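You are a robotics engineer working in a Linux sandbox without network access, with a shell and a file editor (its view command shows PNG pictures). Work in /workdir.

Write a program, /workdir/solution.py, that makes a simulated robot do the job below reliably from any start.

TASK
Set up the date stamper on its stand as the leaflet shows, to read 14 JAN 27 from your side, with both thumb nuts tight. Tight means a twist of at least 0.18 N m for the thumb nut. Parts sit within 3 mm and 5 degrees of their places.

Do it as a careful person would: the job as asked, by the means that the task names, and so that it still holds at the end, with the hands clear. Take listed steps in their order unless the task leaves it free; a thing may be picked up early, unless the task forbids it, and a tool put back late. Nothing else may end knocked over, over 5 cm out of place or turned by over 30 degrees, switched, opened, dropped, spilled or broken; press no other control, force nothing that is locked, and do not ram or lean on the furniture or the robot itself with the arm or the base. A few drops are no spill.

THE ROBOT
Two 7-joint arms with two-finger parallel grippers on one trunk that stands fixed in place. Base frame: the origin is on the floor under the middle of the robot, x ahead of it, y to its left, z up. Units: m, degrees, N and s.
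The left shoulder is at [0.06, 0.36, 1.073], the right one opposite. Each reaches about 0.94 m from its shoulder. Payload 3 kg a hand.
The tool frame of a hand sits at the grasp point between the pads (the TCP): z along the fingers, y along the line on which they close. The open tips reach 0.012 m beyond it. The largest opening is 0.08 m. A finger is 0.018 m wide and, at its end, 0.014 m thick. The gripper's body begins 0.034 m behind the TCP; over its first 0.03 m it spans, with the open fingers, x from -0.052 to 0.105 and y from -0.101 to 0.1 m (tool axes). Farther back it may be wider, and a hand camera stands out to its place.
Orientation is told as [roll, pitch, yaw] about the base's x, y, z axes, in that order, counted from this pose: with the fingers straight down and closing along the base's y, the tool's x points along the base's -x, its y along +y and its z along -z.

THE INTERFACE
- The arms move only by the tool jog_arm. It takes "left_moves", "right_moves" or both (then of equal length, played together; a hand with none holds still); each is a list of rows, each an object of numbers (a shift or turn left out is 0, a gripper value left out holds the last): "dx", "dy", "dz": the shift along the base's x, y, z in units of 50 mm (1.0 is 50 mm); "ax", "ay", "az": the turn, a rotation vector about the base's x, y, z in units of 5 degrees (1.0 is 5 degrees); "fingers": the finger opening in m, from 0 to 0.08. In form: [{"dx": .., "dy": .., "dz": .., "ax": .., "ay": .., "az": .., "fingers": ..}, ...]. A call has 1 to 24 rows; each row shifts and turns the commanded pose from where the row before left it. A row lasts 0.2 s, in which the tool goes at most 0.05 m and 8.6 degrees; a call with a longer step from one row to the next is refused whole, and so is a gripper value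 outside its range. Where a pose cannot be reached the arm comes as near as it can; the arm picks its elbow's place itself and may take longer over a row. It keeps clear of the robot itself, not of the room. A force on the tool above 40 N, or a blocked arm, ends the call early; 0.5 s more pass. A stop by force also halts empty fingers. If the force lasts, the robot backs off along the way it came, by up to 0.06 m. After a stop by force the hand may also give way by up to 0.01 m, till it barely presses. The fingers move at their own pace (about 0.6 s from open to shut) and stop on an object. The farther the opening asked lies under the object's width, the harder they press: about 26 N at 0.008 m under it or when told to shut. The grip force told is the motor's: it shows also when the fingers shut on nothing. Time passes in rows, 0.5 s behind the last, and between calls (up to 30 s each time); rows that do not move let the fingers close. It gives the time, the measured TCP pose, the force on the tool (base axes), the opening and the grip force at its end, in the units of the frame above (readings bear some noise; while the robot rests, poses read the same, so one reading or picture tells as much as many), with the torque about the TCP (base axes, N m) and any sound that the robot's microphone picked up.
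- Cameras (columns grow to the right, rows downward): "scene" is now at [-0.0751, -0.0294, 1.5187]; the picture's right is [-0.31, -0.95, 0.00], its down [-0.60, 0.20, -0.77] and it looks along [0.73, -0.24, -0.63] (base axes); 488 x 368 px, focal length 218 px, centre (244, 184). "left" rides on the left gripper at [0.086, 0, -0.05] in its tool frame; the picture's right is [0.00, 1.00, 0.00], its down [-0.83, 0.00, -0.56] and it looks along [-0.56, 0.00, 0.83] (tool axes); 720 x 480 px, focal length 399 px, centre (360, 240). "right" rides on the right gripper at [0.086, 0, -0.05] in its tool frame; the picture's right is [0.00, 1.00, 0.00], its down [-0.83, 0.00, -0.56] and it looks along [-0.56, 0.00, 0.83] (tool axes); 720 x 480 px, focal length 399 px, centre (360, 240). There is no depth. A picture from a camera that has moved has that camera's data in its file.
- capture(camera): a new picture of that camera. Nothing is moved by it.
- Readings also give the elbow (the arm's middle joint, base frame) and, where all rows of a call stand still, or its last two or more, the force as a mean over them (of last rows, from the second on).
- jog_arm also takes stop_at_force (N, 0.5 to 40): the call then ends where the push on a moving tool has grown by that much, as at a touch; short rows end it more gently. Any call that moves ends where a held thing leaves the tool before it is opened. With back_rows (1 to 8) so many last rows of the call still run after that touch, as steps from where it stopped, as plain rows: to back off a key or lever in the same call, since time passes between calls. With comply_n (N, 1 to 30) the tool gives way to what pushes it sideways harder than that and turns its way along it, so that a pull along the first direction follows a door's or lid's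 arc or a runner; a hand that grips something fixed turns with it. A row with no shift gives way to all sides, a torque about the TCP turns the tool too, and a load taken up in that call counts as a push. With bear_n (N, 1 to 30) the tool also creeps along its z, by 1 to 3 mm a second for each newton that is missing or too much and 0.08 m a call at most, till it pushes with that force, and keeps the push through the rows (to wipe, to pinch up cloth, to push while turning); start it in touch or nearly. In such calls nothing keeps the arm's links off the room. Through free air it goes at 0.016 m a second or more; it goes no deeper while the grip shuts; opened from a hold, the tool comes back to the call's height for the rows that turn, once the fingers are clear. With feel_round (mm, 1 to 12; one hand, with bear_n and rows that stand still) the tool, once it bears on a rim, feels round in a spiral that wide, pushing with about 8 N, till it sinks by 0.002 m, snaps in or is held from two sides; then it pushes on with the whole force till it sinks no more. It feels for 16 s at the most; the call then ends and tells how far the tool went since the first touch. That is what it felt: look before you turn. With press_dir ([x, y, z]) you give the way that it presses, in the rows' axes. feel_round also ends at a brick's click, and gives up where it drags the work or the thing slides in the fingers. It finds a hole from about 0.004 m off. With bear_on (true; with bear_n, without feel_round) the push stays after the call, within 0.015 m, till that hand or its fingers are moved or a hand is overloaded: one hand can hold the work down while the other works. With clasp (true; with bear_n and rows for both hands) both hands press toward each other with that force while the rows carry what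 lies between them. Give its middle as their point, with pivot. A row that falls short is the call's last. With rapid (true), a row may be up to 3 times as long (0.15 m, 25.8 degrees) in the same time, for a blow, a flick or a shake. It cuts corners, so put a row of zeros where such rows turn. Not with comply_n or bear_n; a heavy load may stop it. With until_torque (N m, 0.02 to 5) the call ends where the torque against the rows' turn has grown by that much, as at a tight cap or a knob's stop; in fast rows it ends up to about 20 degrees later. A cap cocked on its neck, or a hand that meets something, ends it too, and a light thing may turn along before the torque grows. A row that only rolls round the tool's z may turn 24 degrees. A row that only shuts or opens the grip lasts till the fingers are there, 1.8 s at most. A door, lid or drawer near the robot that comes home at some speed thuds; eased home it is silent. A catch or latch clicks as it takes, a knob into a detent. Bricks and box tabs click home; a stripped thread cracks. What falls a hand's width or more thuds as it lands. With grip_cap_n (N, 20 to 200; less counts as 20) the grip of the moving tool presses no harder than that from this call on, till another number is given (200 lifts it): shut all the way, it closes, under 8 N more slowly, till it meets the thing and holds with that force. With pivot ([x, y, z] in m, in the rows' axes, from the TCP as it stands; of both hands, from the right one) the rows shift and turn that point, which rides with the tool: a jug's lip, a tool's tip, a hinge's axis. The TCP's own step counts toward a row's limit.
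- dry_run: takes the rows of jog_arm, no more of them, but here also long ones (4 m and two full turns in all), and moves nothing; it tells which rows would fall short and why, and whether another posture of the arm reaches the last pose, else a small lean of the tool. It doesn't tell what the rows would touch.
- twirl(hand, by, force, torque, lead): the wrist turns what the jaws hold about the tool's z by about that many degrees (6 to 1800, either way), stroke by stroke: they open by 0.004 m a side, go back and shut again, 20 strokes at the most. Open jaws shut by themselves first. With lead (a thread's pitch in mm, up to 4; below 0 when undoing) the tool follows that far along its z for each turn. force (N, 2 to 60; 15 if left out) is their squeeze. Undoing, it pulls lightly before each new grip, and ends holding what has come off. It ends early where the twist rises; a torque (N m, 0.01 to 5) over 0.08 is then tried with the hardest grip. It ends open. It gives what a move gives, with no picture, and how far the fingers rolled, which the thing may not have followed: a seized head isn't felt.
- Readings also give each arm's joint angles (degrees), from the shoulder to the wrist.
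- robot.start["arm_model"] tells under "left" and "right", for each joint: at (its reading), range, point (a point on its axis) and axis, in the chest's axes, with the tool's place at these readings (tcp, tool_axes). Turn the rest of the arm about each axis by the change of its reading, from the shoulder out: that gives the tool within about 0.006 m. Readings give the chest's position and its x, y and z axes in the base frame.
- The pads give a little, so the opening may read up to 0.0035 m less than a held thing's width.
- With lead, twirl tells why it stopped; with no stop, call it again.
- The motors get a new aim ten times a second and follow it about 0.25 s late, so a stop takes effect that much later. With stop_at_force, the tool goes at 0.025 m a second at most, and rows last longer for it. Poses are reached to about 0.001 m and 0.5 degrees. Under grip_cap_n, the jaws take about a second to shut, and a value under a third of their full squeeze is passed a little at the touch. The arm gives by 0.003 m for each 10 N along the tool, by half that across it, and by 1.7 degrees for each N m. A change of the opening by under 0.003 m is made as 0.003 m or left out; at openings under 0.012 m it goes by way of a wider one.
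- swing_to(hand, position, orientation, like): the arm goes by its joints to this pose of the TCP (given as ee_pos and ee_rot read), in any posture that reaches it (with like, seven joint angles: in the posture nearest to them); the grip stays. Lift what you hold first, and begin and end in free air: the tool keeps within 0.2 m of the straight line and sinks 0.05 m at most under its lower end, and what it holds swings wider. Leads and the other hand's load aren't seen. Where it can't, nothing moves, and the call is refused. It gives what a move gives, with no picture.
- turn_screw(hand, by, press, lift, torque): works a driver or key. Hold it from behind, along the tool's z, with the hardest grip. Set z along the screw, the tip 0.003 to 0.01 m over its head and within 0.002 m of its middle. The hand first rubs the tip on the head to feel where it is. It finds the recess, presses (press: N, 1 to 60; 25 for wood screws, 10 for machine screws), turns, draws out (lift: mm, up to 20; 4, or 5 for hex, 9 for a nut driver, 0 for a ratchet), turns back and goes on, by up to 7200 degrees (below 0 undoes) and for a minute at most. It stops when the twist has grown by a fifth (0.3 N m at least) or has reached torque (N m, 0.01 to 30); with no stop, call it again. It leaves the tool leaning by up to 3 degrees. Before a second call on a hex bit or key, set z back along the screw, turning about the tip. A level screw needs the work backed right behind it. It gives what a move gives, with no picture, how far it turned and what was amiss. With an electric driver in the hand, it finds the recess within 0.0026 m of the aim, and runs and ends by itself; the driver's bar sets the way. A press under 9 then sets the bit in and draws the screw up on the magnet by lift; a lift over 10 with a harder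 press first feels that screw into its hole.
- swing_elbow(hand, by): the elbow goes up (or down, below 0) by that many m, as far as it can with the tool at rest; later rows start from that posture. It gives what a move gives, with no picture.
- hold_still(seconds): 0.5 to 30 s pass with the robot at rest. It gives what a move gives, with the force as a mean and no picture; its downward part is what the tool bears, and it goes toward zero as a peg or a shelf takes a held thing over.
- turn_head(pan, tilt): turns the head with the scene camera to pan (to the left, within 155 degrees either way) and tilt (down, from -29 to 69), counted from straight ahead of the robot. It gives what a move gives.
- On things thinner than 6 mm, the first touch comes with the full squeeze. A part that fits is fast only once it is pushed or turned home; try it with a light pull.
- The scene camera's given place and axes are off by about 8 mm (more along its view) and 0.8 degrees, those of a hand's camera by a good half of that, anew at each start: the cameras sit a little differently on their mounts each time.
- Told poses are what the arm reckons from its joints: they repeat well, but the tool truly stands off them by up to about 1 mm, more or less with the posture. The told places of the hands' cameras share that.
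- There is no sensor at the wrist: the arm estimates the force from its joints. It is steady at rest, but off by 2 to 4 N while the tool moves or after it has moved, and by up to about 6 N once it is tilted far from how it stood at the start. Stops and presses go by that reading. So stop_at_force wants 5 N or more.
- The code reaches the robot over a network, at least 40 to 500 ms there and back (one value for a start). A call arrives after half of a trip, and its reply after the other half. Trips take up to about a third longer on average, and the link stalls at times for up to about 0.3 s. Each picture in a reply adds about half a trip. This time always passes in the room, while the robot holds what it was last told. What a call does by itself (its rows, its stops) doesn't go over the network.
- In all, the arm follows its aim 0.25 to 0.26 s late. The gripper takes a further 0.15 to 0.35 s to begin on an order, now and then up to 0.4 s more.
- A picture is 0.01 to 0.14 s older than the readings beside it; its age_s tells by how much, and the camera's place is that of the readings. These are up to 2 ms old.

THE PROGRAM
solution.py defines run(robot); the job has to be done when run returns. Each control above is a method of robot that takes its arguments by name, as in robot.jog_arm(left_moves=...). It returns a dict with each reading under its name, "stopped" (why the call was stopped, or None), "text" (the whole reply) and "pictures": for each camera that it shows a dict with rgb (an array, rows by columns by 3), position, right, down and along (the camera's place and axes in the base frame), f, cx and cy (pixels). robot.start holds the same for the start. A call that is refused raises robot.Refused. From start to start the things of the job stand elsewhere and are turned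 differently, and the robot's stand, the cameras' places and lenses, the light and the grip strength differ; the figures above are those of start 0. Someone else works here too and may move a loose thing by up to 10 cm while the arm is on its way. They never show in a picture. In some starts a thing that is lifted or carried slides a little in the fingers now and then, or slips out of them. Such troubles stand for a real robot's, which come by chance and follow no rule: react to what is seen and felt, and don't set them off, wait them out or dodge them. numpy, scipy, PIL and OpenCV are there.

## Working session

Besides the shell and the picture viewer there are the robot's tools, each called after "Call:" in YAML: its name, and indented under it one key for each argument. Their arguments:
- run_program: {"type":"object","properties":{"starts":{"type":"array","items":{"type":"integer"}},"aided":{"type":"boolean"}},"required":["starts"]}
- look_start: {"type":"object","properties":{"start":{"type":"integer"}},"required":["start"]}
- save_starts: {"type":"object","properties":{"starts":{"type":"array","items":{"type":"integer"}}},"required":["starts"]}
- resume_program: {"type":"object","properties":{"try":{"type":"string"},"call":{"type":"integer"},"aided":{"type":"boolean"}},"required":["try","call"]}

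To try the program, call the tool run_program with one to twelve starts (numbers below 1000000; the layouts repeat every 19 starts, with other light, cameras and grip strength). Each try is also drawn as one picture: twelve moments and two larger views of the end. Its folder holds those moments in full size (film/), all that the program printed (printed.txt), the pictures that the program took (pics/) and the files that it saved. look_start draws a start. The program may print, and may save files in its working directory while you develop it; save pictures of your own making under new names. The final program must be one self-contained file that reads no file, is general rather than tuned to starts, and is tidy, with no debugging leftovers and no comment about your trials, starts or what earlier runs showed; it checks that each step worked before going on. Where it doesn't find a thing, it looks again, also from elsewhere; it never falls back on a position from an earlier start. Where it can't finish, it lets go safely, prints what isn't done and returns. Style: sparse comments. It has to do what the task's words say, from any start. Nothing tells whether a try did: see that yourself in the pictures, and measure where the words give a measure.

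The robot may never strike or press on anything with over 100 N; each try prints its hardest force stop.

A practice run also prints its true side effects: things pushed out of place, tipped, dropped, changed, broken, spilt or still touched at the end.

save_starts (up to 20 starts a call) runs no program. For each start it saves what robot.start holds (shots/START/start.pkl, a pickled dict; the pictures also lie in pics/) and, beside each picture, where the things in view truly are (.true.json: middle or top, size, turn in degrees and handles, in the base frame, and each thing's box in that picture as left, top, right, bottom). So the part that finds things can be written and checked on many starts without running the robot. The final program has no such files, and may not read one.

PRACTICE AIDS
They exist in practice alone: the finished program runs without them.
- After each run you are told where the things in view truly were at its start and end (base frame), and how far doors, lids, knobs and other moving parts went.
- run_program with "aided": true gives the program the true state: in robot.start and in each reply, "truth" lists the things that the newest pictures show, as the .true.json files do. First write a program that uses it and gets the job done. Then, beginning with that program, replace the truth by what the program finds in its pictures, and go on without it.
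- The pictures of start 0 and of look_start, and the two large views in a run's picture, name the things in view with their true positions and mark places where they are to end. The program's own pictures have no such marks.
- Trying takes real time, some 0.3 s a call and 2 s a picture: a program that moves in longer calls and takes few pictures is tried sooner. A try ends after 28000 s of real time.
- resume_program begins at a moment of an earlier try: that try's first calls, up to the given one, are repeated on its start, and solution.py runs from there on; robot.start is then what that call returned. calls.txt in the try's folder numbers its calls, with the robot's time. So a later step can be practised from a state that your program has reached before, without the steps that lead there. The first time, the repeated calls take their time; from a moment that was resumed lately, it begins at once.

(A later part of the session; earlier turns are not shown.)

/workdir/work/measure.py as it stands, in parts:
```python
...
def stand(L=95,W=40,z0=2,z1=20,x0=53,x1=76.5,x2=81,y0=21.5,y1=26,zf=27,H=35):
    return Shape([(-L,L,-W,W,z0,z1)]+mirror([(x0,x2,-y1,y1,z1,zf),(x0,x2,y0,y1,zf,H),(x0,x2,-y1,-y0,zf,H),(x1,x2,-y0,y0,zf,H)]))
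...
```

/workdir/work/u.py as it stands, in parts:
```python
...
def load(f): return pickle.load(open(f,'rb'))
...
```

Call:
run_program:
  starts: [101,102,103,104,105,106]

```text
start 101: the program ran to its end; ended at 1284 s after 659 calls; force stops 0; side effects: none; picture: runs/051_start101/film.png
truly, at the start (base frame, m): stamp stand middle [0.741, -0.374, 0.747], turned 110.0 degrees; type frame middle [0.601, -0.338, 0.752], turned -86.0 degrees; month block middle [0.602, -0.222, 0.745], turned 36.0 degrees; day block middle [0.796, -0.111, 0.745], turned -160.0 degrees; year block middle [0.612, -0.084, 0.745], turned -131.0 degrees; stamp handle middle [0.765, -0.688, 0.757], turned 138.0 degrees; thumb nut middle [0.644, -0.551, 0.736], turned -89.0 degrees; thumb nut middle [0.598, -0.5, 0.736], turned 168.0 degrees; year block middle [0.672, -0.09, 0.753], turned -90.0 degrees; day block middle [0.672, -0.2, 0.753], turned -90.0 degrees; pressing arm middle [0.625, 0.146, 0.751], turned -90.0 degrees; type board middle [0.7, -0.145, 0.734], turned -90.0 degrees; month block middle [0.727, -0.145, 0.753], turned -90.0 degrees; timer knob middle [0.74, 0.07, 0.738], turned -55.0 degrees; hinge pin middle [0.749, 0.16, 0.755], turned -90.0 degrees
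truly, at the end (base frame, m): stamp stand middle [0.74, -0.375, 0.747], turned 111.0 degrees; type frame middle [0.74, -0.374, 0.782], turned 111.0 degrees; month block middle [0.741, -0.375, 0.771], turned -70.0 degrees; day block middle [0.73, -0.347, 0.771], turned -69.0 degrees; year block middle [0.751, -0.403, 0.771], turned -69.0 degrees; stamp handle middle [0.74, -0.375, 0.814], turned 110.0 degrees; thumb nut middle [0.719, -0.318, 0.799], turned 44.0 degrees; thumb nut middle [0.762, -0.431, 0.799], turned -36.0 degrees; heating strip middle [0.62, 0.405, 0.748], turned -90.0 degrees; strip rest middle [0.62, 0.405, 0.738], turned -90.0 degrees; insulating bar middle [0.615, 0.615, 0.736], turned -90.0 degrees; sealing machine body middle [0.76, 0.36, 0.781], turned -90.0 degrees
Trouble: the arm was stopped (stopped in row 7 (right hand): the held thing left the tool; the commanded pose is now the measured one)
Trouble: the first nut is not where it was
Trouble: the first nut is not where it was
The stamper is set up, and both nuts are tight.

start 102: the program ran to its end; ended at 1046 s after 603 calls; force stops 0; side effects: none; picture: runs/051_start102/film.png
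truly, at the start (base frame, m): stamp stand middle [0.736, -0.358, 0.747], turned -78.0 degrees; type frame middle [0.606, -0.346, 0.752], turned 78.0 degrees; month block middle [0.806, -0.029, 0.745], turned -29.0 degrees; day block middle [0.62, -0.075, 0.745], turned 91.0 degrees; year block middle [0.614, -0.135, 0.745], turned -16.0 degrees; stamp handle middle [0.717, -0.657, 0.757], turned 17.0 degrees; thumb nut middle [0.581, -0.482, 0.736], turned -7.0 degrees; thumb nut middle [0.675, -0.506, 0.736], turned -169.0 degrees; year block middle [0.672, -0.04, 0.753], turned -90.0 degrees; pressing arm middle [0.625, 0.196, 0.751], turned -90.0 degrees; day block middle [0.672, -0.15, 0.753], turned -90.0 degrees; month block middle [0.727, -0.095, 0.753], turned -90.0 degrees; type board middle [0.7, -0.095, 0.734], turned -90.0 degrees; timer knob middle [0.74, 0.12, 0.738], turned -55.0 degrees; hinge pin middle [0.749, 0.21, 0.755], turned -90.0 degrees; pin rest middle [0.749, 0.21, 0.743], turned -90.0 degrees
truly, at the end (base frame, m): stamp stand middle [0.736, -0.357, 0.747], turned -78.0 degrees; type frame middle [0.736, -0.358, 0.782], turned -78.0 degrees; month block middle [0.736, -0.358, 0.772], turned -78.0 degrees; day block middle [0.73, -0.329, 0.771], turned -78.0 degrees; year block middle [0.742, -0.387, 0.771], turned -78.0 degrees; stamp handle middle [0.737, -0.358, 0.814], turned -78.0 degrees; thumb nut middle [0.749, -0.416, 0.799], turned 2.0 degrees; thumb nut middle [0.723, -0.299, 0.8], turned 81.0 degrees; heating strip middle [0.62, 0.455, 0.748], turned -90.0 degrees; strip rest middle [0.62, 0.455, 0.738], turned -90.0 degrees; insulating bar middle [0.615, 0.665, 0.736], turned -90.0 degrees; pressing arm middle [0.625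, 0.196, 0.751], turned -90.0 degrees; sealing machine body middle [0.76, 0.41, 0.781], turned -90.0 degrees
The stamper is set up, and both nuts are tight.

start 103: the program ran to its end; ended at 954 s after 632 calls; force stops 0; side effects: none; picture: runs/051_start103/film.png
truly, at the start (base frame, m): stamp stand middle [0.733, -0.363, 0.747], turned -70.0 degrees; type frame middle [0.613, -0.284, 0.752], turned -89.0 degrees; month block middle [0.777, -0.078, 0.745], turned 79.0 degrees; day block middle [0.672, -0.23, 0.745], turned 8.0 degrees; year block middle [0.776, 0.036, 0.745], turned 36.0 degrees; stamp handle middle [0.768, -0.63, 0.757], turned -166.0 degrees; thumb nut middle [0.749, -0.542, 0.736], turned 77.0 degrees; door middle [0.0, -0.922, 0.999], turned to 0.0 degrees (shut 0.0, open 100.0); pressing arm middle [0.625, 0.196, 0.751], turned -90.0 degrees; year block middle [0.672, -0.04, 0.753], turned -90.0 degrees; timer knob middle [0.74, 0.12, 0.738], turned -55.0 degrees; hinge pin middle [0.749, 0.21, 0.755], turned -90.0 degrees; day block middle [0.672, -0.15, 0.753], turned -90.0 degrees; type board middle [0.7, -0.095, 0.734], turned -90.0 degrees; month block middle [0.727, -0.095, 0.753], turned -90.0 degrees; pin rest middle [0.749, 0.21, 0.743], turned -90.0 degrees
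truly, at the end (base frame, m): stamp stand middle [0.733, -0.363, 0.747], turned -70.0 degrees; type frame middle [0.733, -0.363, 0.782], turned 110.0 degrees; month block middle [0.733, -0.363, 0.771], turned -70.0 degrees; day block middle [0.723, -0.336, 0.771], turned -70.0 degrees; year block middle [0.743, -0.391, 0.771], turned -70.0 degrees; stamp handle middle [0.733, -0.363, 0.814], turned 110.0 degrees; thumb nut middle [0.753, -0.42, 0.799], turned 122.0 degrees; thumb nut middle [0.712, -0.307, 0.799], turned -146.0 degrees; heating strip middle [0.62, 0.455, 0.748], turned -90.0 degrees; strip rest middle [0.62, 0.455, 0.738], turned -90.0 degrees; insulating bar middle [0.615, 0.665, 0.736], turned -90.0 degrees; pressing arm middle [0.625, 0.196, 0.751], turned -90.0 degrees; sealing machine body middle [0.76, 0.41, 0.781], turned -90.0 degrees
truly, parts that move: door turns from 0 (shut) to 100 (open) degrees: 0 at the start, 0 to 0 on the way, 0 at the end
The stamper is set up, and both nuts are tight.

start 104: the program ran to its end; ended at 900 s after 578 calls; force stops 0; side effects: none; picture: runs/051_start104/film.png
truly, at the start (base frame, m): stamp stand middle [0.771, -0.293, 0.747], turned -95.0 degrees; type frame middle [0.671, -0.336, 0.752], turned 97.0 degrees; month block middle [0.585, -0.183, 0.745], turned 141.0 degrees; day block middle [0.744, 0.014, 0.753], turned -46.0 degrees; year block middle [0.845, -0.049, 0.745], turned -169.0 degrees; stamp handle middle [0.744, -0.57, 0.757], turned -80.0 degrees; thumb nut middle [0.737, -0.428, 0.736], turned -130.0 degrees; thumb nut middle [0.67, -0.615, 0.736], turned -60.0 degrees; year block middle [0.666, -0.028, 0.753], turned -80.0 degrees; month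 block middle [0.729, -0.073, 0.753], turned -80.0 degrees; day block middle [0.685, -0.137, 0.753], turned -80.0 degrees; type board middle [0.702, -0.078, 0.734], turned -80.0 degrees; pressing arm middle [0.625, 0.196, 0.751], turned -90.0 degrees; timer knob middle [0.74, 0.12, 0.738], turned -55.0 degrees; hinge pin middle [0.749, 0.21, 0.755], turned -90.0 degrees; pin rest middle [0.749, 0.21, 0.743], turned -90.0 degrees
truly, at the end (base frame, m): stamp stand middle [0.771, -0.293, 0.747], turned -95.0 degrees; type frame middle [0.77, -0.294, 0.782], turned -95.0 degrees; month block middle [0.771, -0.294, 0.771], turned -96.0 degrees; day block middle [0.773, -0.264, 0.771], turned -95.0 degrees; year block middle [0.768, -0.323, 0.771], turned -95.0 degrees; stamp handle middle [0.771, -0.293, 0.814], turned 85.0 degrees; thumb nut middle [0.765, -0.353, 0.799], turned -131.0 degrees; thumb nut middle [0.776, -0.234, 0.8], turned 111.0 degrees; heating strip middle [0.62, 0.455, 0.748], turned -90.0 degrees; strip rest middle [0.62, 0.455, 0.738], turned -90.0 degrees; insulating bar middle [0.615, 0.665, 0.736], turned -90.0 degrees; pressing arm middle [0.625, 0.196, 0.751], turned -90.0 degrees; sealing machine body middle [0.76, 0.41, 0.781], turned -90.0 degrees
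Trouble: the handle is not where it was
The stamper is set up, and both nuts are tight.

start 105: the program ran to its end; ended at 1140 s after 619 calls; force stops 0; side effects: none; picture: runs/051_start105/film.png
truly, at the start (base frame, m): stamp stand middle [0.731, -0.31, 0.747], turned -73.0 degrees; type frame middle [0.621, -0.318, 0.752], turned -83.0 degrees; month block middle [0.822, 0.018, 0.745], turned -44.0 degrees; day block middle [0.624, 0.025, 0.745], turned 102.0 degrees; year block middle [0.596, -0.174, 0.745], turned -136.0 degrees; stamp handle middle [0.73, -0.57, 0.757], turned -67.0 degrees; thumb nut middle [0.609, -0.574, 0.736], turned 176.0 degrees; year block middle [0.672, -0.04, 0.753], turned -90.0 degrees; month block middle [0.727, -0.095, 0.753], turned -90.0 degrees; door middle [0.0, -0.922, 0.999], turned to 0.0 degrees (shut 0.0, open 100.0); type board middle [0.7, -0.095, 0.734], turned -90.0 degrees; day block middle [0.672, -0.15, 0.753], turned -90.0 degrees; timer knob middle [0.74, 0.12, 0.738], turned -55.0 degrees; pressing arm middle [0.625, 0.196, 0.751], turned -90.0 degrees; hinge pin middle [0.749, 0.21, 0.755], turned -90.0 degrees; pin rest middle [0.749, 0.21, 0.743], turned -90.0 degrees
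truly, at the end (base frame, m): stamp stand middle [0.731, -0.31, 0.747], turned -73.0 degrees; type frame middle [0.731, -0.31, 0.782], turned 107.0 degrees; month block middle [0.731, -0.309, 0.771], turned -73.0 degrees; day block middle [0.722, -0.281, 0.771], turned -73.0 degrees; year block middle [0.74, -0.337, 0.771], turned -73.0 degrees; stamp handle middle [0.731, -0.309, 0.814], turned -73.0 degrees; thumb nut middle [0.713, -0.252, 0.799], turned 89.0 degrees; thumb nut middle [0.749, -0.367, 0.799], turned -79.0 degrees; heating strip middle [0.62, 0.455, 0.748], turned -90.0 degrees; strip rest middle [0.62, 0.455, 0.738], turned -90.0 degrees; insulating bar middle [0.615, 0.665, 0.736], turned -90.0 degrees; pressing arm middle [0.625, 0.196, 0.751], turned -90.0 degrees; sealing machine body middle [0.76, 0.41, 0.781], turned -90.0 degrees
truly, parts that move: door turns from 0 (shut) to 100 (open) degrees: 0 at the start, 0 to 0 on the way, 0 at the end
The stamper is set up, and both nuts are tight.

start 106: the program ran to its end; ended at 1055 s after 678 calls; force stops 0; side effects: none; picture: runs/051_start106/film.png
truly, at the start (base frame, m): stamp stand middle [0.737, -0.348, 0.747], turned -67.0 degrees; type frame middle [0.617, -0.273, 0.752], turned -95.0 degrees; month block middle [0.678, 0.081, 0.745], turned -139.0 degrees; day block middle [0.819, -0.035, 0.745], turned 169.0 degrees; year block middle [0.803, -0.138, 0.745], turned -44.0 degrees; stamp handle middle [0.814, -0.645, 0.757], turned -136.0 degrees; thumb nut middle [0.729, -0.491, 0.736], turned -16.0 degrees; thumb nut middle [0.744, -0.543, 0.736], turned 50.0 degrees; year block middle [0.672, -0.04, 0.753], turned -90.0 degrees; month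 block middle [0.727, -0.095, 0.753], turned -90.0 degrees; timer knob middle [0.74, 0.12, 0.738], turned -55.0 degrees; pressing arm middle [0.625, 0.196, 0.751], turned -90.0 degrees; type board middle [0.7, -0.095, 0.734], turned -90.0 degrees; day block middle [0.672, -0.15, 0.753], turned -90.0 degrees; hinge pin middle [0.749, 0.21, 0.755], turned -90.0 degrees; pin rest middle [0.749, 0.21, 0.743], turned -90.0 degrees
truly, at the end (base frame, m): stamp stand middle [0.738, -0.349, 0.747], turned -67.0 degrees; type frame middle [0.737, -0.349, 0.782], turned 113.0 degrees; month block middle [0.738, -0.348, 0.772], turned -67.0 degrees; day block middle [0.726, -0.321, 0.771], turned -66.0 degrees; year block middle [0.749, -0.375, 0.771], turned -67.0 degrees; stamp handle middle [0.738, -0.348, 0.814], turned 113.0 degrees; thumb nut middle [0.761, -0.404, 0.799], turned 5.0 degrees; thumb nut middle [0.714, -0.294, 0.8], turned -118.0 degrees; heating strip middle [0.62, 0.455, 0.748], turned -90.0 degrees; strip rest middle [0.62, 0.455, 0.738], turned -90.0 degrees; insulating bar middle [0.615, 0.665, 0.736], turned -90.0 degrees; pressing arm middle [0.625, 0.196, 0.751], turned -90.0 degrees; sealing machine body middle [0.76, 0.41, 0.781], turned -90.0 degrees
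Trouble: the second nut is not where it was
The stamper is set up, and both nuts are tight.
```

View /workdir/runs/051_start101/film.png

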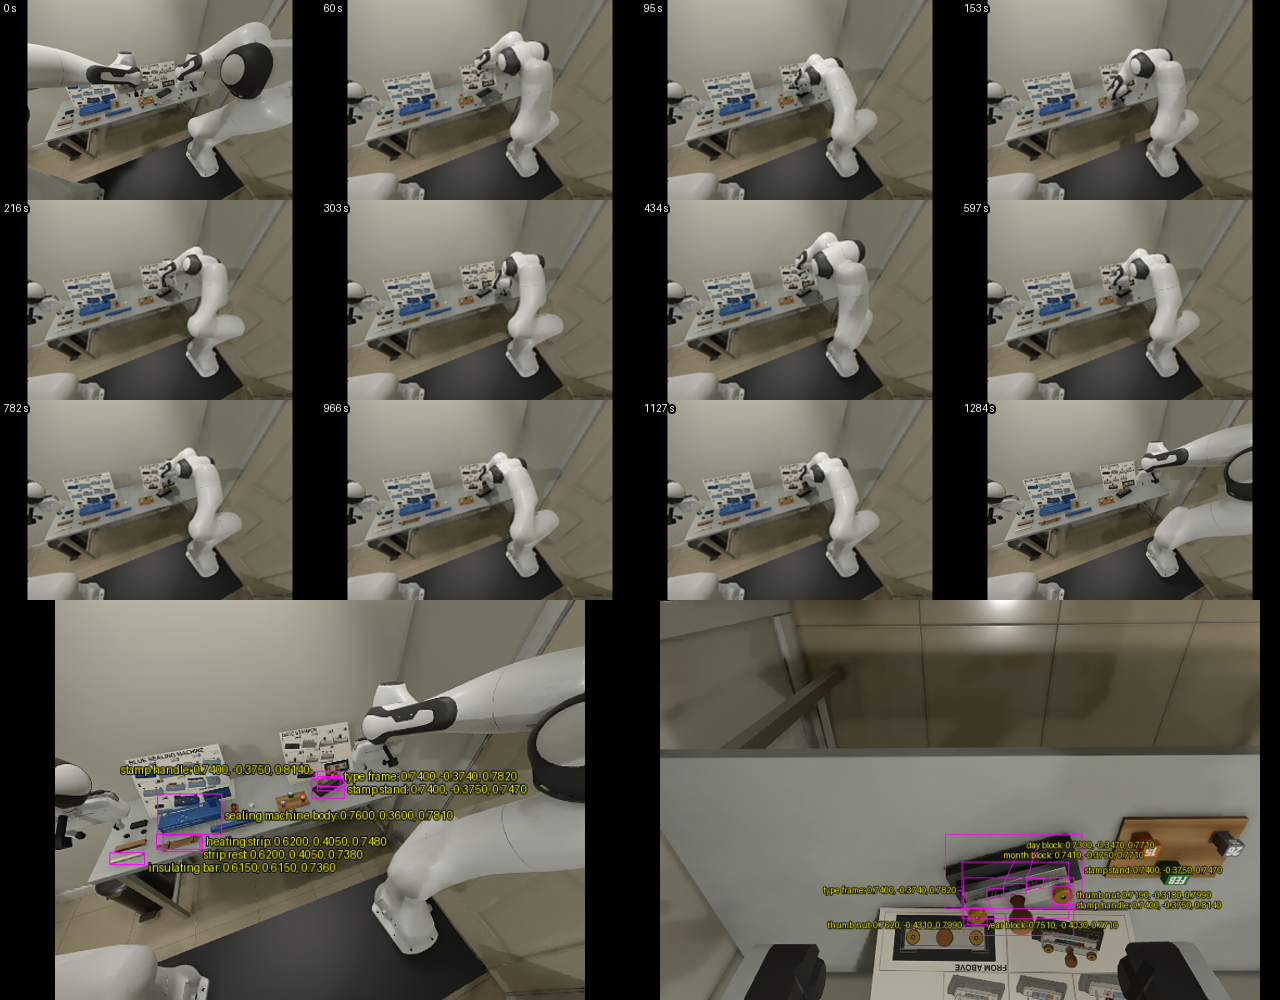

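Call:
run_program:
  starts: [107,108,109,110,111,112]

```text
start 107: the program ran to its end; ended at 827 s after 543 calls; force stops 0; side effects: none; picture: runs/052_start107/film.png
truly, at the start (base frame, m): stamp stand middle [0.82, -0.373, 0.747], turned -84.0 degrees; type frame middle [0.684, -0.413, 0.752], turned -86.0 degrees; month block middle [0.742, -0.384, 0.745], turned 85.0 degrees; day block middle [0.677, -0.307, 0.745], turned -145.0 degrees; year block middle [0.643, -0.103, 0.745], turned -58.0 degrees; stamp handle middle [0.687, -0.694, 0.757], turned 97.0 degrees; thumb nut middle [0.733, -0.272, 0.736], turned -170.0 degrees; thumb nut middle [0.628, -0.522, 0.736], turned -159.0 degrees; pressing arm middle [0.675, 0.146, 0.751], turned -90.0 degrees; year block middle [0.722, -0.09, 0.753], turned -90.0 degrees; timer knob middle [0.79, 0.07, 0.738], turned -55.0 degrees; hinge pin middle [0.799, 0.16, 0.755], turned -90.0 degrees; month block middle [0.777, -0.145, 0.753], turned -90.0 degrees; pin rest middle [0.799, 0.16, 0.743], turned -90.0 degrees; type board middle [0.75, -0.145, 0.734], turned -90.0 degrees; day block middle [0.722, -0.2, 0.753], turned -90.0 degrees
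truly, at the end (base frame, m): stamp stand middle [0.82, -0.373, 0.747], turned -84.0 degrees; type frame middle [0.82, -0.373, 0.782], turned 96.0 degrees; month block middle [0.82, -0.373, 0.772], turned -85.0 degrees; day block middle [0.817, -0.344, 0.771], turned -85.0 degrees; year block middle [0.823, -0.402, 0.771], turned -85.0 degrees; stamp handle middle [0.82, -0.373, 0.814], turned 95.0 degrees; thumb nut middle [0.814, -0.314, 0.8], turned -12.0 degrees; thumb nut middle [0.826, -0.433, 0.799], turned -167.0 degrees; heating strip middle [0.67, 0.405, 0.748], turned -90.0 degrees; strip rest middle [0.67, 0.405, 0.738], turned -90.0 degrees; insulating bar middle [0.665, 0.615, 0.736], turned -90.0 degrees
The stamper is set up, and both nuts are tight.

start 108: the program ran to its end; ended at 896 s after 590 calls; force stops 0; side effects: none; picture: runs/052_start108/film.png
truly, at the start (base frame, m): stamp stand middle [0.673, -0.345, 0.747], turned -82.0 degrees; type frame middle [0.735, -0.584, 0.752], turned 149.0 degrees; month block middle [0.789, -0.225, 0.745], turned -101.0 degrees; day block middle [0.819, 0.001, 0.745], turned -151.0 degrees; year block middle [0.823, -0.121, 0.745], turned -142.0 degrees; stamp handle middle [0.765, -0.401, 0.757], turned -96.0 degrees; thumb nut middle [0.588, -0.256, 0.736], turned -93.0 degrees; thumb nut middle [0.696, -0.696, 0.736], turned -37.0 degrees; year block middle [0.672, -0.09, 0.753], turned -90.0 degrees; pressing arm middle [0.625, 0.146, 0.751], turned -90.0 degrees; day block middle [0.672, -0.2, 0.753], turned -90.0 degrees; month block middle [0.727, -0.145, 0.753], turned -90.0 degrees; type board middle [0.7, -0.145, 0.734], turned -90.0 degrees; timer knob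 middle [0.74, 0.07, 0.738], turned -55.0 degrees; hinge pin middle [0.749, 0.16, 0.755], turned -90.0 degrees
truly, at the end (base frame, m): stamp stand middle [0.673, -0.345, 0.747], turned -82.0 degrees; type frame middle [0.673, -0.344, 0.782], turned -82.0 degrees; month block middle [0.673, -0.345, 0.771], turned -83.0 degrees; day block middle [0.669, -0.315, 0.771], turned -82.0 degrees; year block middle [0.677, -0.374, 0.771], turned -83.0 degrees; stamp handle middle [0.674, -0.345, 0.814], turned -83.0 degrees; thumb nut middle [0.681, -0.404, 0.799], turned 13.0 degrees; thumb nut middle [0.665, -0.285, 0.799], turned 69.0 degrees; heating strip middle [0.62, 0.405, 0.748], turned -90.0 degrees; strip rest middle [0.62, 0.405, 0.738], turned -90.0 degrees; insulating bar middle [0.615, 0.615, 0.736], turned -90.0 degrees; sealing machine body middle [0.76, 0.36, 0.781], turned -90.0 degrees
The stamper is set up, and both nuts are tight.

start 109: the program ran to its end; ended at 957 s after 579 calls; force stops 0; side effects: none; picture: runs/052_start109/film.png
truly, at the start (base frame, m): stamp stand middle [0.756, -0.347, 0.747], turned -98.0 degrees; type frame middle [0.635, -0.381, 0.752], turned 118.0 degrees; month block middle [0.603, -0.062, 0.745], turned 9.0 degrees; day block middle [0.836, -0.016, 0.745], turned -11.0 degrees; year block middle [0.8, -0.194, 0.745], turned 137.0 degrees; stamp handle middle [0.634, -0.537, 0.757], turned -40.0 degrees; thumb nut middle [0.603, -0.219, 0.736], turned 19.0 degrees; thumb nut middle [0.688, -0.657, 0.736], turned -53.0 degrees; year block middle [0.672, -0.04, 0.753], turned -90.0 degrees; month block middle [0.727, -0.095, 0.753], turned -90.0 degrees; pressing arm middle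 [0.625, 0.196, 0.751], turned -90.0 degrees; timer knob middle [0.74, 0.12, 0.738], turned -55.0 degrees; type board middle [0.7, -0.095, 0.734], turned -90.0 degrees; day block middle [0.672, -0.15, 0.753], turned -90.0 degrees; hinge pin middle [0.749, 0.21, 0.755], turned -90.0 degrees; pin rest middle [0.749, 0.21, 0.743], turned -90.0 degrees
truly, at the end (base frame, m): stamp stand middle [0.756, -0.347, 0.747], turned -98.0 degrees; type frame middle [0.756, -0.347, 0.782], turned -98.0 degrees; month block middle [0.757, -0.347, 0.771], turned -98.0 degrees; day block middle [0.76, -0.317, 0.771], turned -99.0 degrees; year block middle [0.753, -0.376, 0.771], turned -98.0 degrees; stamp handle middle [0.756, -0.346, 0.814], turned 82.0 degrees; thumb nut middle [0.748, -0.406, 0.799], turned -38.0 degrees; thumb nut middle [0.764, -0.287, 0.799], turned 28.0 degrees; heating strip middle [0.62, 0.455, 0.748], turned -90.0 degrees; strip rest middle [0.62, 0.455, 0.738], turned -90.0 degrees; insulating bar middle [0.615, 0.665, 0.736], turned -90.0 degrees; pressing arm middle [0.625, 0.196, 0.751], turned -90.0 degrees; sealing machine body middle [0.76, 0.41, 0.781], turned -90.0 degrees
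The stamper is set up, and both nuts are tight.

start 110: the program ran to its end; ended at 900 s after 595 calls; force stops 0; side effects: none; picture: runs/052_start110/film.png
truly, at the start (base frame, m): stamp stand middle [0.768, -0.326, 0.747], turned -90.0 degrees; type frame middle [0.6, -0.367, 0.752], turned -91.0 degrees; month block middle [0.855, 0.009, 0.745], turned 9.0 degrees; day block middle [0.781, -0.166, 0.745], turned 146.0 degrees; year block middle [0.661, -0.251, 0.745], turned -59.0 degrees; stamp handle middle [0.692, -0.635, 0.757], turned 89.0 degrees; thumb nut middle [0.679, -0.373, 0.736], turned 9.0 degrees; thumb nut middle [0.769, -0.49, 0.736], turned -19.0 degrees; year block middle [0.672, -0.04, 0.753], turned -90.0 degrees; month block middle [0.727, -0.095, 0.753], turned -90.0 degrees; type board middle [0.7, -0.095, 0.734], turned -90.0 degrees; timer knob middle [0.74, 0.12, 0.738], turned -55.0 degrees; day block middle [0.672, -0.15, 0.753], turned -90.0 degrees; pressing arm middle [0.625, 0.196, 0.751], turned -90.0 degrees; hinge pin middle [0.749, 0.21, 0.755], turned -90.0 degrees; pin rest middle [0.749, 0.21, 0.743], turned -90.0 degrees
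truly, at the end (base frame, m): stamp stand middle [0.768, -0.326, 0.747], turned -90.0 degrees; type frame middle [0.768, -0.327, 0.782], turned -90.0 degrees; month block middle [0.768, -0.326, 0.772], turned -90.0 degrees; day block middle [0.768, -0.297, 0.771], turned -90.0 degrees; year block middle [0.768, -0.356, 0.771], turned -90.0 degrees; stamp handle middle [0.768, -0.326, 0.814], turned -90.0 degrees; thumb nut middle [0.768, -0.267, 0.8], turned -92.0 degrees; thumb nut middle [0.768, -0.387, 0.799], turned -67.0 degrees; heating strip middle [0.62, 0.455, 0.748], turned -90.0 degrees; strip rest middle [0.62, 0.455, 0.738], turned -90.0 degrees; insulating bar middle [0.615, 0.665, 0.736], turned -90.0 degrees; pressing arm middle [0.625, 0.196, 0.751], turned -90.0 degrees; sealing machine body middle [0.76, 0.41, 0.781], turned -90.0 degrees
The stamper is set up, and both nuts are tight.

start 111: the program ran to its end; ended at 968 s after 621 calls; force stops 0; side effects: none; picture: runs/052_start111/film.png
truly, at the start (base frame, m): stamp stand middle [0.751, -0.354, 0.747], turned -87.0 degrees; type frame middle [0.64, -0.333, 0.752], turned 114.0 degrees; month block middle [0.713, 0.037, 0.753], turned 99.0 degrees; day block middle [0.747, -0.159, 0.745], turned 179.0 degrees; year block middle [0.69, -0.176, 0.745], turned -54.0 degrees; stamp handle middle [0.913, -0.577, 0.757], turned -118.0 degrees; thumb nut middle [0.625, -0.476, 0.736], turned -84.0 degrees; thumb nut middle [0.708, -0.523, 0.736], turned -63.0 degrees; year block middle [0.665, 0.003, 0.753], turned -82.0 degrees; day block middle [0.681, -0.106, 0.753], turned -82.0 degrees; month block middle [0.727, -0.043, 0.753], turned -82.0 degrees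; type board middle [0.7, -0.047, 0.734], turned -82.0 degrees; pressing arm middle [0.625, 0.196, 0.751], turned -90.0 degrees; timer knob middle [0.74, 0.12, 0.738], turned -55.0 degrees; hinge pin middle [0.749, 0.21, 0.755], turned -90.0 degrees
truly, at the end (base frame, m): stamp stand middle [0.751, -0.354, 0.747], turned -87.0 degrees; type frame middle [0.751, -0.354, 0.782], turned -87.0 degrees; month block middle [0.751, -0.354, 0.771], turned -87.0 degrees; day block middle [0.749, -0.325, 0.771], turned -87.0 degrees; year block middle [0.753, -0.384, 0.771], turned -87.0 degrees; stamp handle middle [0.752, -0.354, 0.814], turned 93.0 degrees; thumb nut middle [0.754, -0.414, 0.799], turned -58.0 degrees; thumb nut middle [0.748, -0.294, 0.8], turned 152.0 degrees; heating strip middle [0.62, 0.455, 0.748], turned -90.0 degrees; strip rest middle [0.62, 0.455, 0.738], turned -90.0 degrees; insulating bar middle [0.615, 0.665, 0.736], turned -90.0 degrees; pressing arm middle [0.625, 0.196, 0.751], turned -90.0 degrees; sealing machine body middle [0.76, 0.41, 0.781], turned -90.0 degrees
Trouble: the year does not sit right
The stamper is set up, and both nuts are tight.

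start 112: the program ran to its end; ended at 954 s after 580 calls; force stops 0; side effects: none; picture: runs/052_start112/film.png
truly, at the start (base frame, m): stamp stand middle [0.673, -0.436, 0.747], turned 83.0 degrees; type frame middle [0.589, -0.185, 0.752], turned 76.0 degrees; month block middle [0.84, -0.006, 0.745], turned -70.0 degrees; day block middle [0.595, -0.019, 0.745], turned -55.0 degrees; year block middle [0.703, -0.263, 0.745], turned 17.0 degrees; stamp handle middle [0.84, -0.553, 0.757], turned -6.0 degrees; thumb nut middle [0.589, -0.506, 0.736], turned 154.0 degrees; thumb nut middle [0.692, -0.653, 0.736], turned -111.0 degrees; year block middle [0.672, -0.04, 0.753], turned -90.0 degrees; day block middle [0.672, -0.15, 0.753], turned -90.0 degrees; type board middle [0.7, -0.095, 0.734], turned -90.0 degrees; month block middle [0.727, -0.095, 0.753], turned -90.0 degrees; pressing arm middle [0.625, 0.196, 0.751], turned -90.0 degrees; timer knob middle [0.74, 0.12, 0.738], turned -55.0 degrees; hinge pin middle [0.749, 0.21, 0.755], turned -90.0 degrees
truly, at the end (base frame, m): stamp stand middle [0.673, -0.436, 0.747], turned 83.0 degrees; type frame middle [0.673, -0.436, 0.782], turned -97.0 degrees; month block middle [0.674, -0.436, 0.771], turned -97.0 degrees; day block middle [0.677, -0.407, 0.771], turned -96.0 degrees; year block middle [0.67, -0.465, 0.771], turned -97.0 degrees; stamp handle middle [0.674, -0.435, 0.814], turned 83.0 degrees; thumb nut middle [0.68, -0.376, 0.799], turned -109.0 degrees; thumb nut middle [0.666, -0.495, 0.799], turned -35.0 degrees; heating strip middle [0.62, 0.455, 0.748], turned -90.0 degrees; strip rest middle [0.62, 0.455, 0.738], turned -90.0 degrees; pressing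 arm middle [0.625, 0.196, 0.751], turned -90.0 degrees; sealing machine body middle [0.76, 0.41, 0.781], turned -90.0 degrees
The stamper is set up, and both nuts are tight.
```

```bash
cd /workdir; ls runs/052_start112 runs/052_start112/pics | head -20; ls runs/052_start112/pics/*.png | wc -l; grep -n "#" solution.py | grep -v "^[0-9]*:[.+#]* \|# -----" | cut -c1-170; cp solution.py work/bak/final_051.py; cat runs/05[12]_start*/printed.txt | sort | uniq -c
```

```text
runs/052_start112:
calls.txt
film
film.png
pics
printed.txt
solution.py

runs/052_start112/pics:
000_left.json
000_left.png
000_right.json
000_right.png
000_scene.json
000_scene.png
005_right.json
005_right.png
007_right.json
007_right.png
009_right.json
108
     12 The stamper is set up, and both nuts are tight.
      1 Trouble: the arm was stopped (stopped in row 7 (right hand): the held thing left the tool; the commanded pose is now the measured one)
      2 Trouble: the first nut is not where it was
      1 Trouble: the handle is not where it was
      1 Trouble: the second nut is not where it was
      1 Trouble: the year does not sit right
```

```bash
cat > /tmp/m.py <<'EOF'
import numpy as np
# stand(x,y,yaw), frame, month, day, year, handle (x,y,yaw), nuts (x,y)
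D={101:[(740,-375,111),(740,-374,111),(741,-375,-70),(730,-347,-69),(751,-403,-69),(740,-375,110),(719,-318),(762,-431)],
102:[(736,-357,-78),(736,-358,-78),(736,-358,-78),(730,-329,-78),(742,-387,-78),(737,-358,-78),(723,-299),(749,-416)],
103:[(733,-363,-70),(733,-363,110),(733,-363,-70),(723,-336,-70),(743,-391,-70),(733,-363,110),(712,-307),(753,-420)],
104:[(771,-293,-95),(770,-294,-95),(771,-294,-96),(773,-264,-95),(768,-323,-95),(771,-293,85),(776,-234),(765,-353)],
105:[(731,-310,-73),(731,-310,107),(731,-309,-73),(722,-281,-73),(740,-337,-73),(731,-309,-73),(713,-252),(749,-367)],
106:[(738,-349,-67),(737,-349,113),(738,-348,-67),(726,-321,-66),(749,-375,-67),(738,-348,113),(714,-294),(761,-404)],
107:[(820,-373,-84),(820,-373,96),(820,-373,-85),(817,-344,-85),(823,-402,-85),(820,-373,95),(814,-314),(826,-433)],
108:[(673,-345,-82),(673,-344,-82),(673,-345,-83),(669,-315,-82),(677,-374,-83),(674,-345,-83),(665,-285),(681,-404)],
109:[(756,-347,-98),(756,-347,-98),(757,-347,-98),(760,-317,-99),(753,-376,-98),(756,-346,82),(764,-287),(748,-406)],
110:[(768,-326,-90),(768,-327,-90),(768,-326,-90),(768,-297,-90),(768,-356,-90),(768,-326,-90),(768,-267),(768,-387)],
111:[(751,-354,-87),(751,-354,-87),(751,-354,-87),(749,-325,-87),(753,-384,-87),(752,-354,93),(748,-294),(754,-414)],
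112:[(673,-436,83),(673,-436,-97),(674,-436,-97),(677,-407,-96),(670,-465,-97),(674,-435,83),(680,-376),(666,-495)]}
for s,(st,*P) in D.items():
    a=st[2]-180*(st[2]>0); u=np.array([np.cos(np.radians(a)),np.sin(np.radians(a))])
    off=[np.linalg.norm(np.array(p[:2])-st[:2]-k*u) for p,k in zip(P,(0,0,-29.5,29.5,0,-60,60))]
    ang=[abs((p[2]-a+h/2)%h-h/2) for p,h in zip(P,(180,360,360,360,180))]
    print(s,round(max(off),1),'mm',max(ang),'deg')
EOF
python3 /tmp/m.py
```

```text
101 1.1 mm 1.0 deg
102 1.4 mm 0.0 deg
103 0.8 mm 0.0 deg
104 1.4 mm 1.0 deg
105 1.3 mm 0.0 deg
106 1.3 mm 1.0 deg
107 0.7 mm 1.0 deg
108 1.0 mm 1.0 deg
109 1.1 mm 1.0 deg
110 1.0 mm 0.0 deg
111 1.0 mm 0.0 deg
112 1.4 mm 1.0 deg
```

```bash
cd /workdir; cmp solution.py runs/052_start112/solution.py && echo same; grep -n " # \|^# " solution.py | grep -v "# -----" | cut -c1-180; python3 - <<'EOF'
import glob, json, cv2, numpy as np
# the picture nearest over the stand before the handle goes on
tiles=[]
for run,st in (('052_start112',(0.673,-0.436)),('052_start111',(0.751,-0.354)),('051_start101',(0.74,-0.375)),('051_start106',(0.738,-0.349))):
    fs=sorted(glob.glob(f'runs/{run}/pics/*_right.json')); pick=None
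    for f in fs:
        j=json.load(open(f)); p=np.array(j['position'])
        if abs(p[2]-0.95)<0.004 and abs(p[1]-st[1])<0.006 and abs(p[0]-(st[0]-0.126))<0.012: pick=(f,j); break
    if pick is None: print(run,'none'); continue
    f,j=pick; im=cv2.imread(f.replace('.json','.png'))
    d=np.array([*st,0.787])-j['position']; u=j['cx']+j['f']*d@j['right']/(d@j['along']); v=j['cy']+j['f']*d@j['down']/(d@j['along'])
    c=cv2.getRectSubPix(im,(260,130),(float(u),float(v)))[::-1,::-1]
    c=cv2.resize(c,None,fx=2,fy=2,interpolation=cv2.INTER_CUBIC); cv2.putText(c,run[-3:],(5,20),0,0.7,(0,255,255),2); tiles.append(c); print(f)
while len(tiles)<4: tiles.append(np.zeros_like(tiles[0]))
cv2.imwrite('work/dates.png',np.vstack([np.hstack(tiles[:2]),np.hstack(tiles[2:])]))
EOF
```

```text
same
185:# Hue in degrees, saturation and brightness beside the table's, each as (from, to).
470:# How far a fit may shift and turn a thing. From close by, little tells where a long thing lies along itself.
654:# In the leaflet's order: each part's base, its places on that, and its height over them where it first meets the base (mm).
670:        # To the left lies another workplace, which is kept clear of.
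981:# A line on which the fingers may close, in a thing's frame (mm, degrees). `final` is the cost of assembling the thing
982:# held so from straight above; `aside` is how far the line passes from the pads' middle.
1002:        # What slips out near the table's edge, or out of fingers that point to it, may fall to the floor.
1028:# A move without a place only brings a part into the open; one without a width drags it there.
1299:# Places of the tool (x, y, z, pitch, yaw) from which the table is looked over.
runs/052_start112/pics/194_right.json
runs/052_start111/pics/171_right.json
runs/051_start101/pics/160_right.json
runs/051_start106/pics/219_right.json
```

View /workdir/work/dates.png

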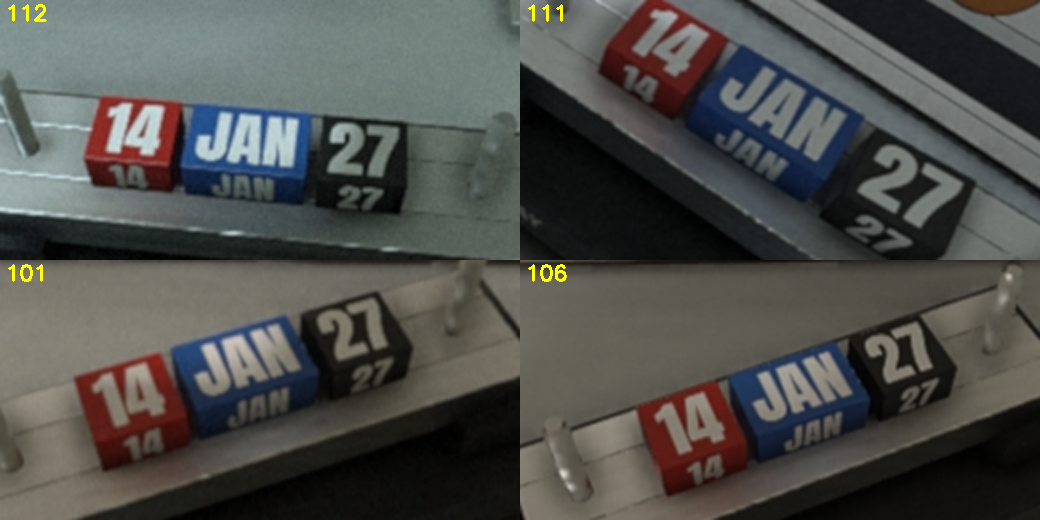

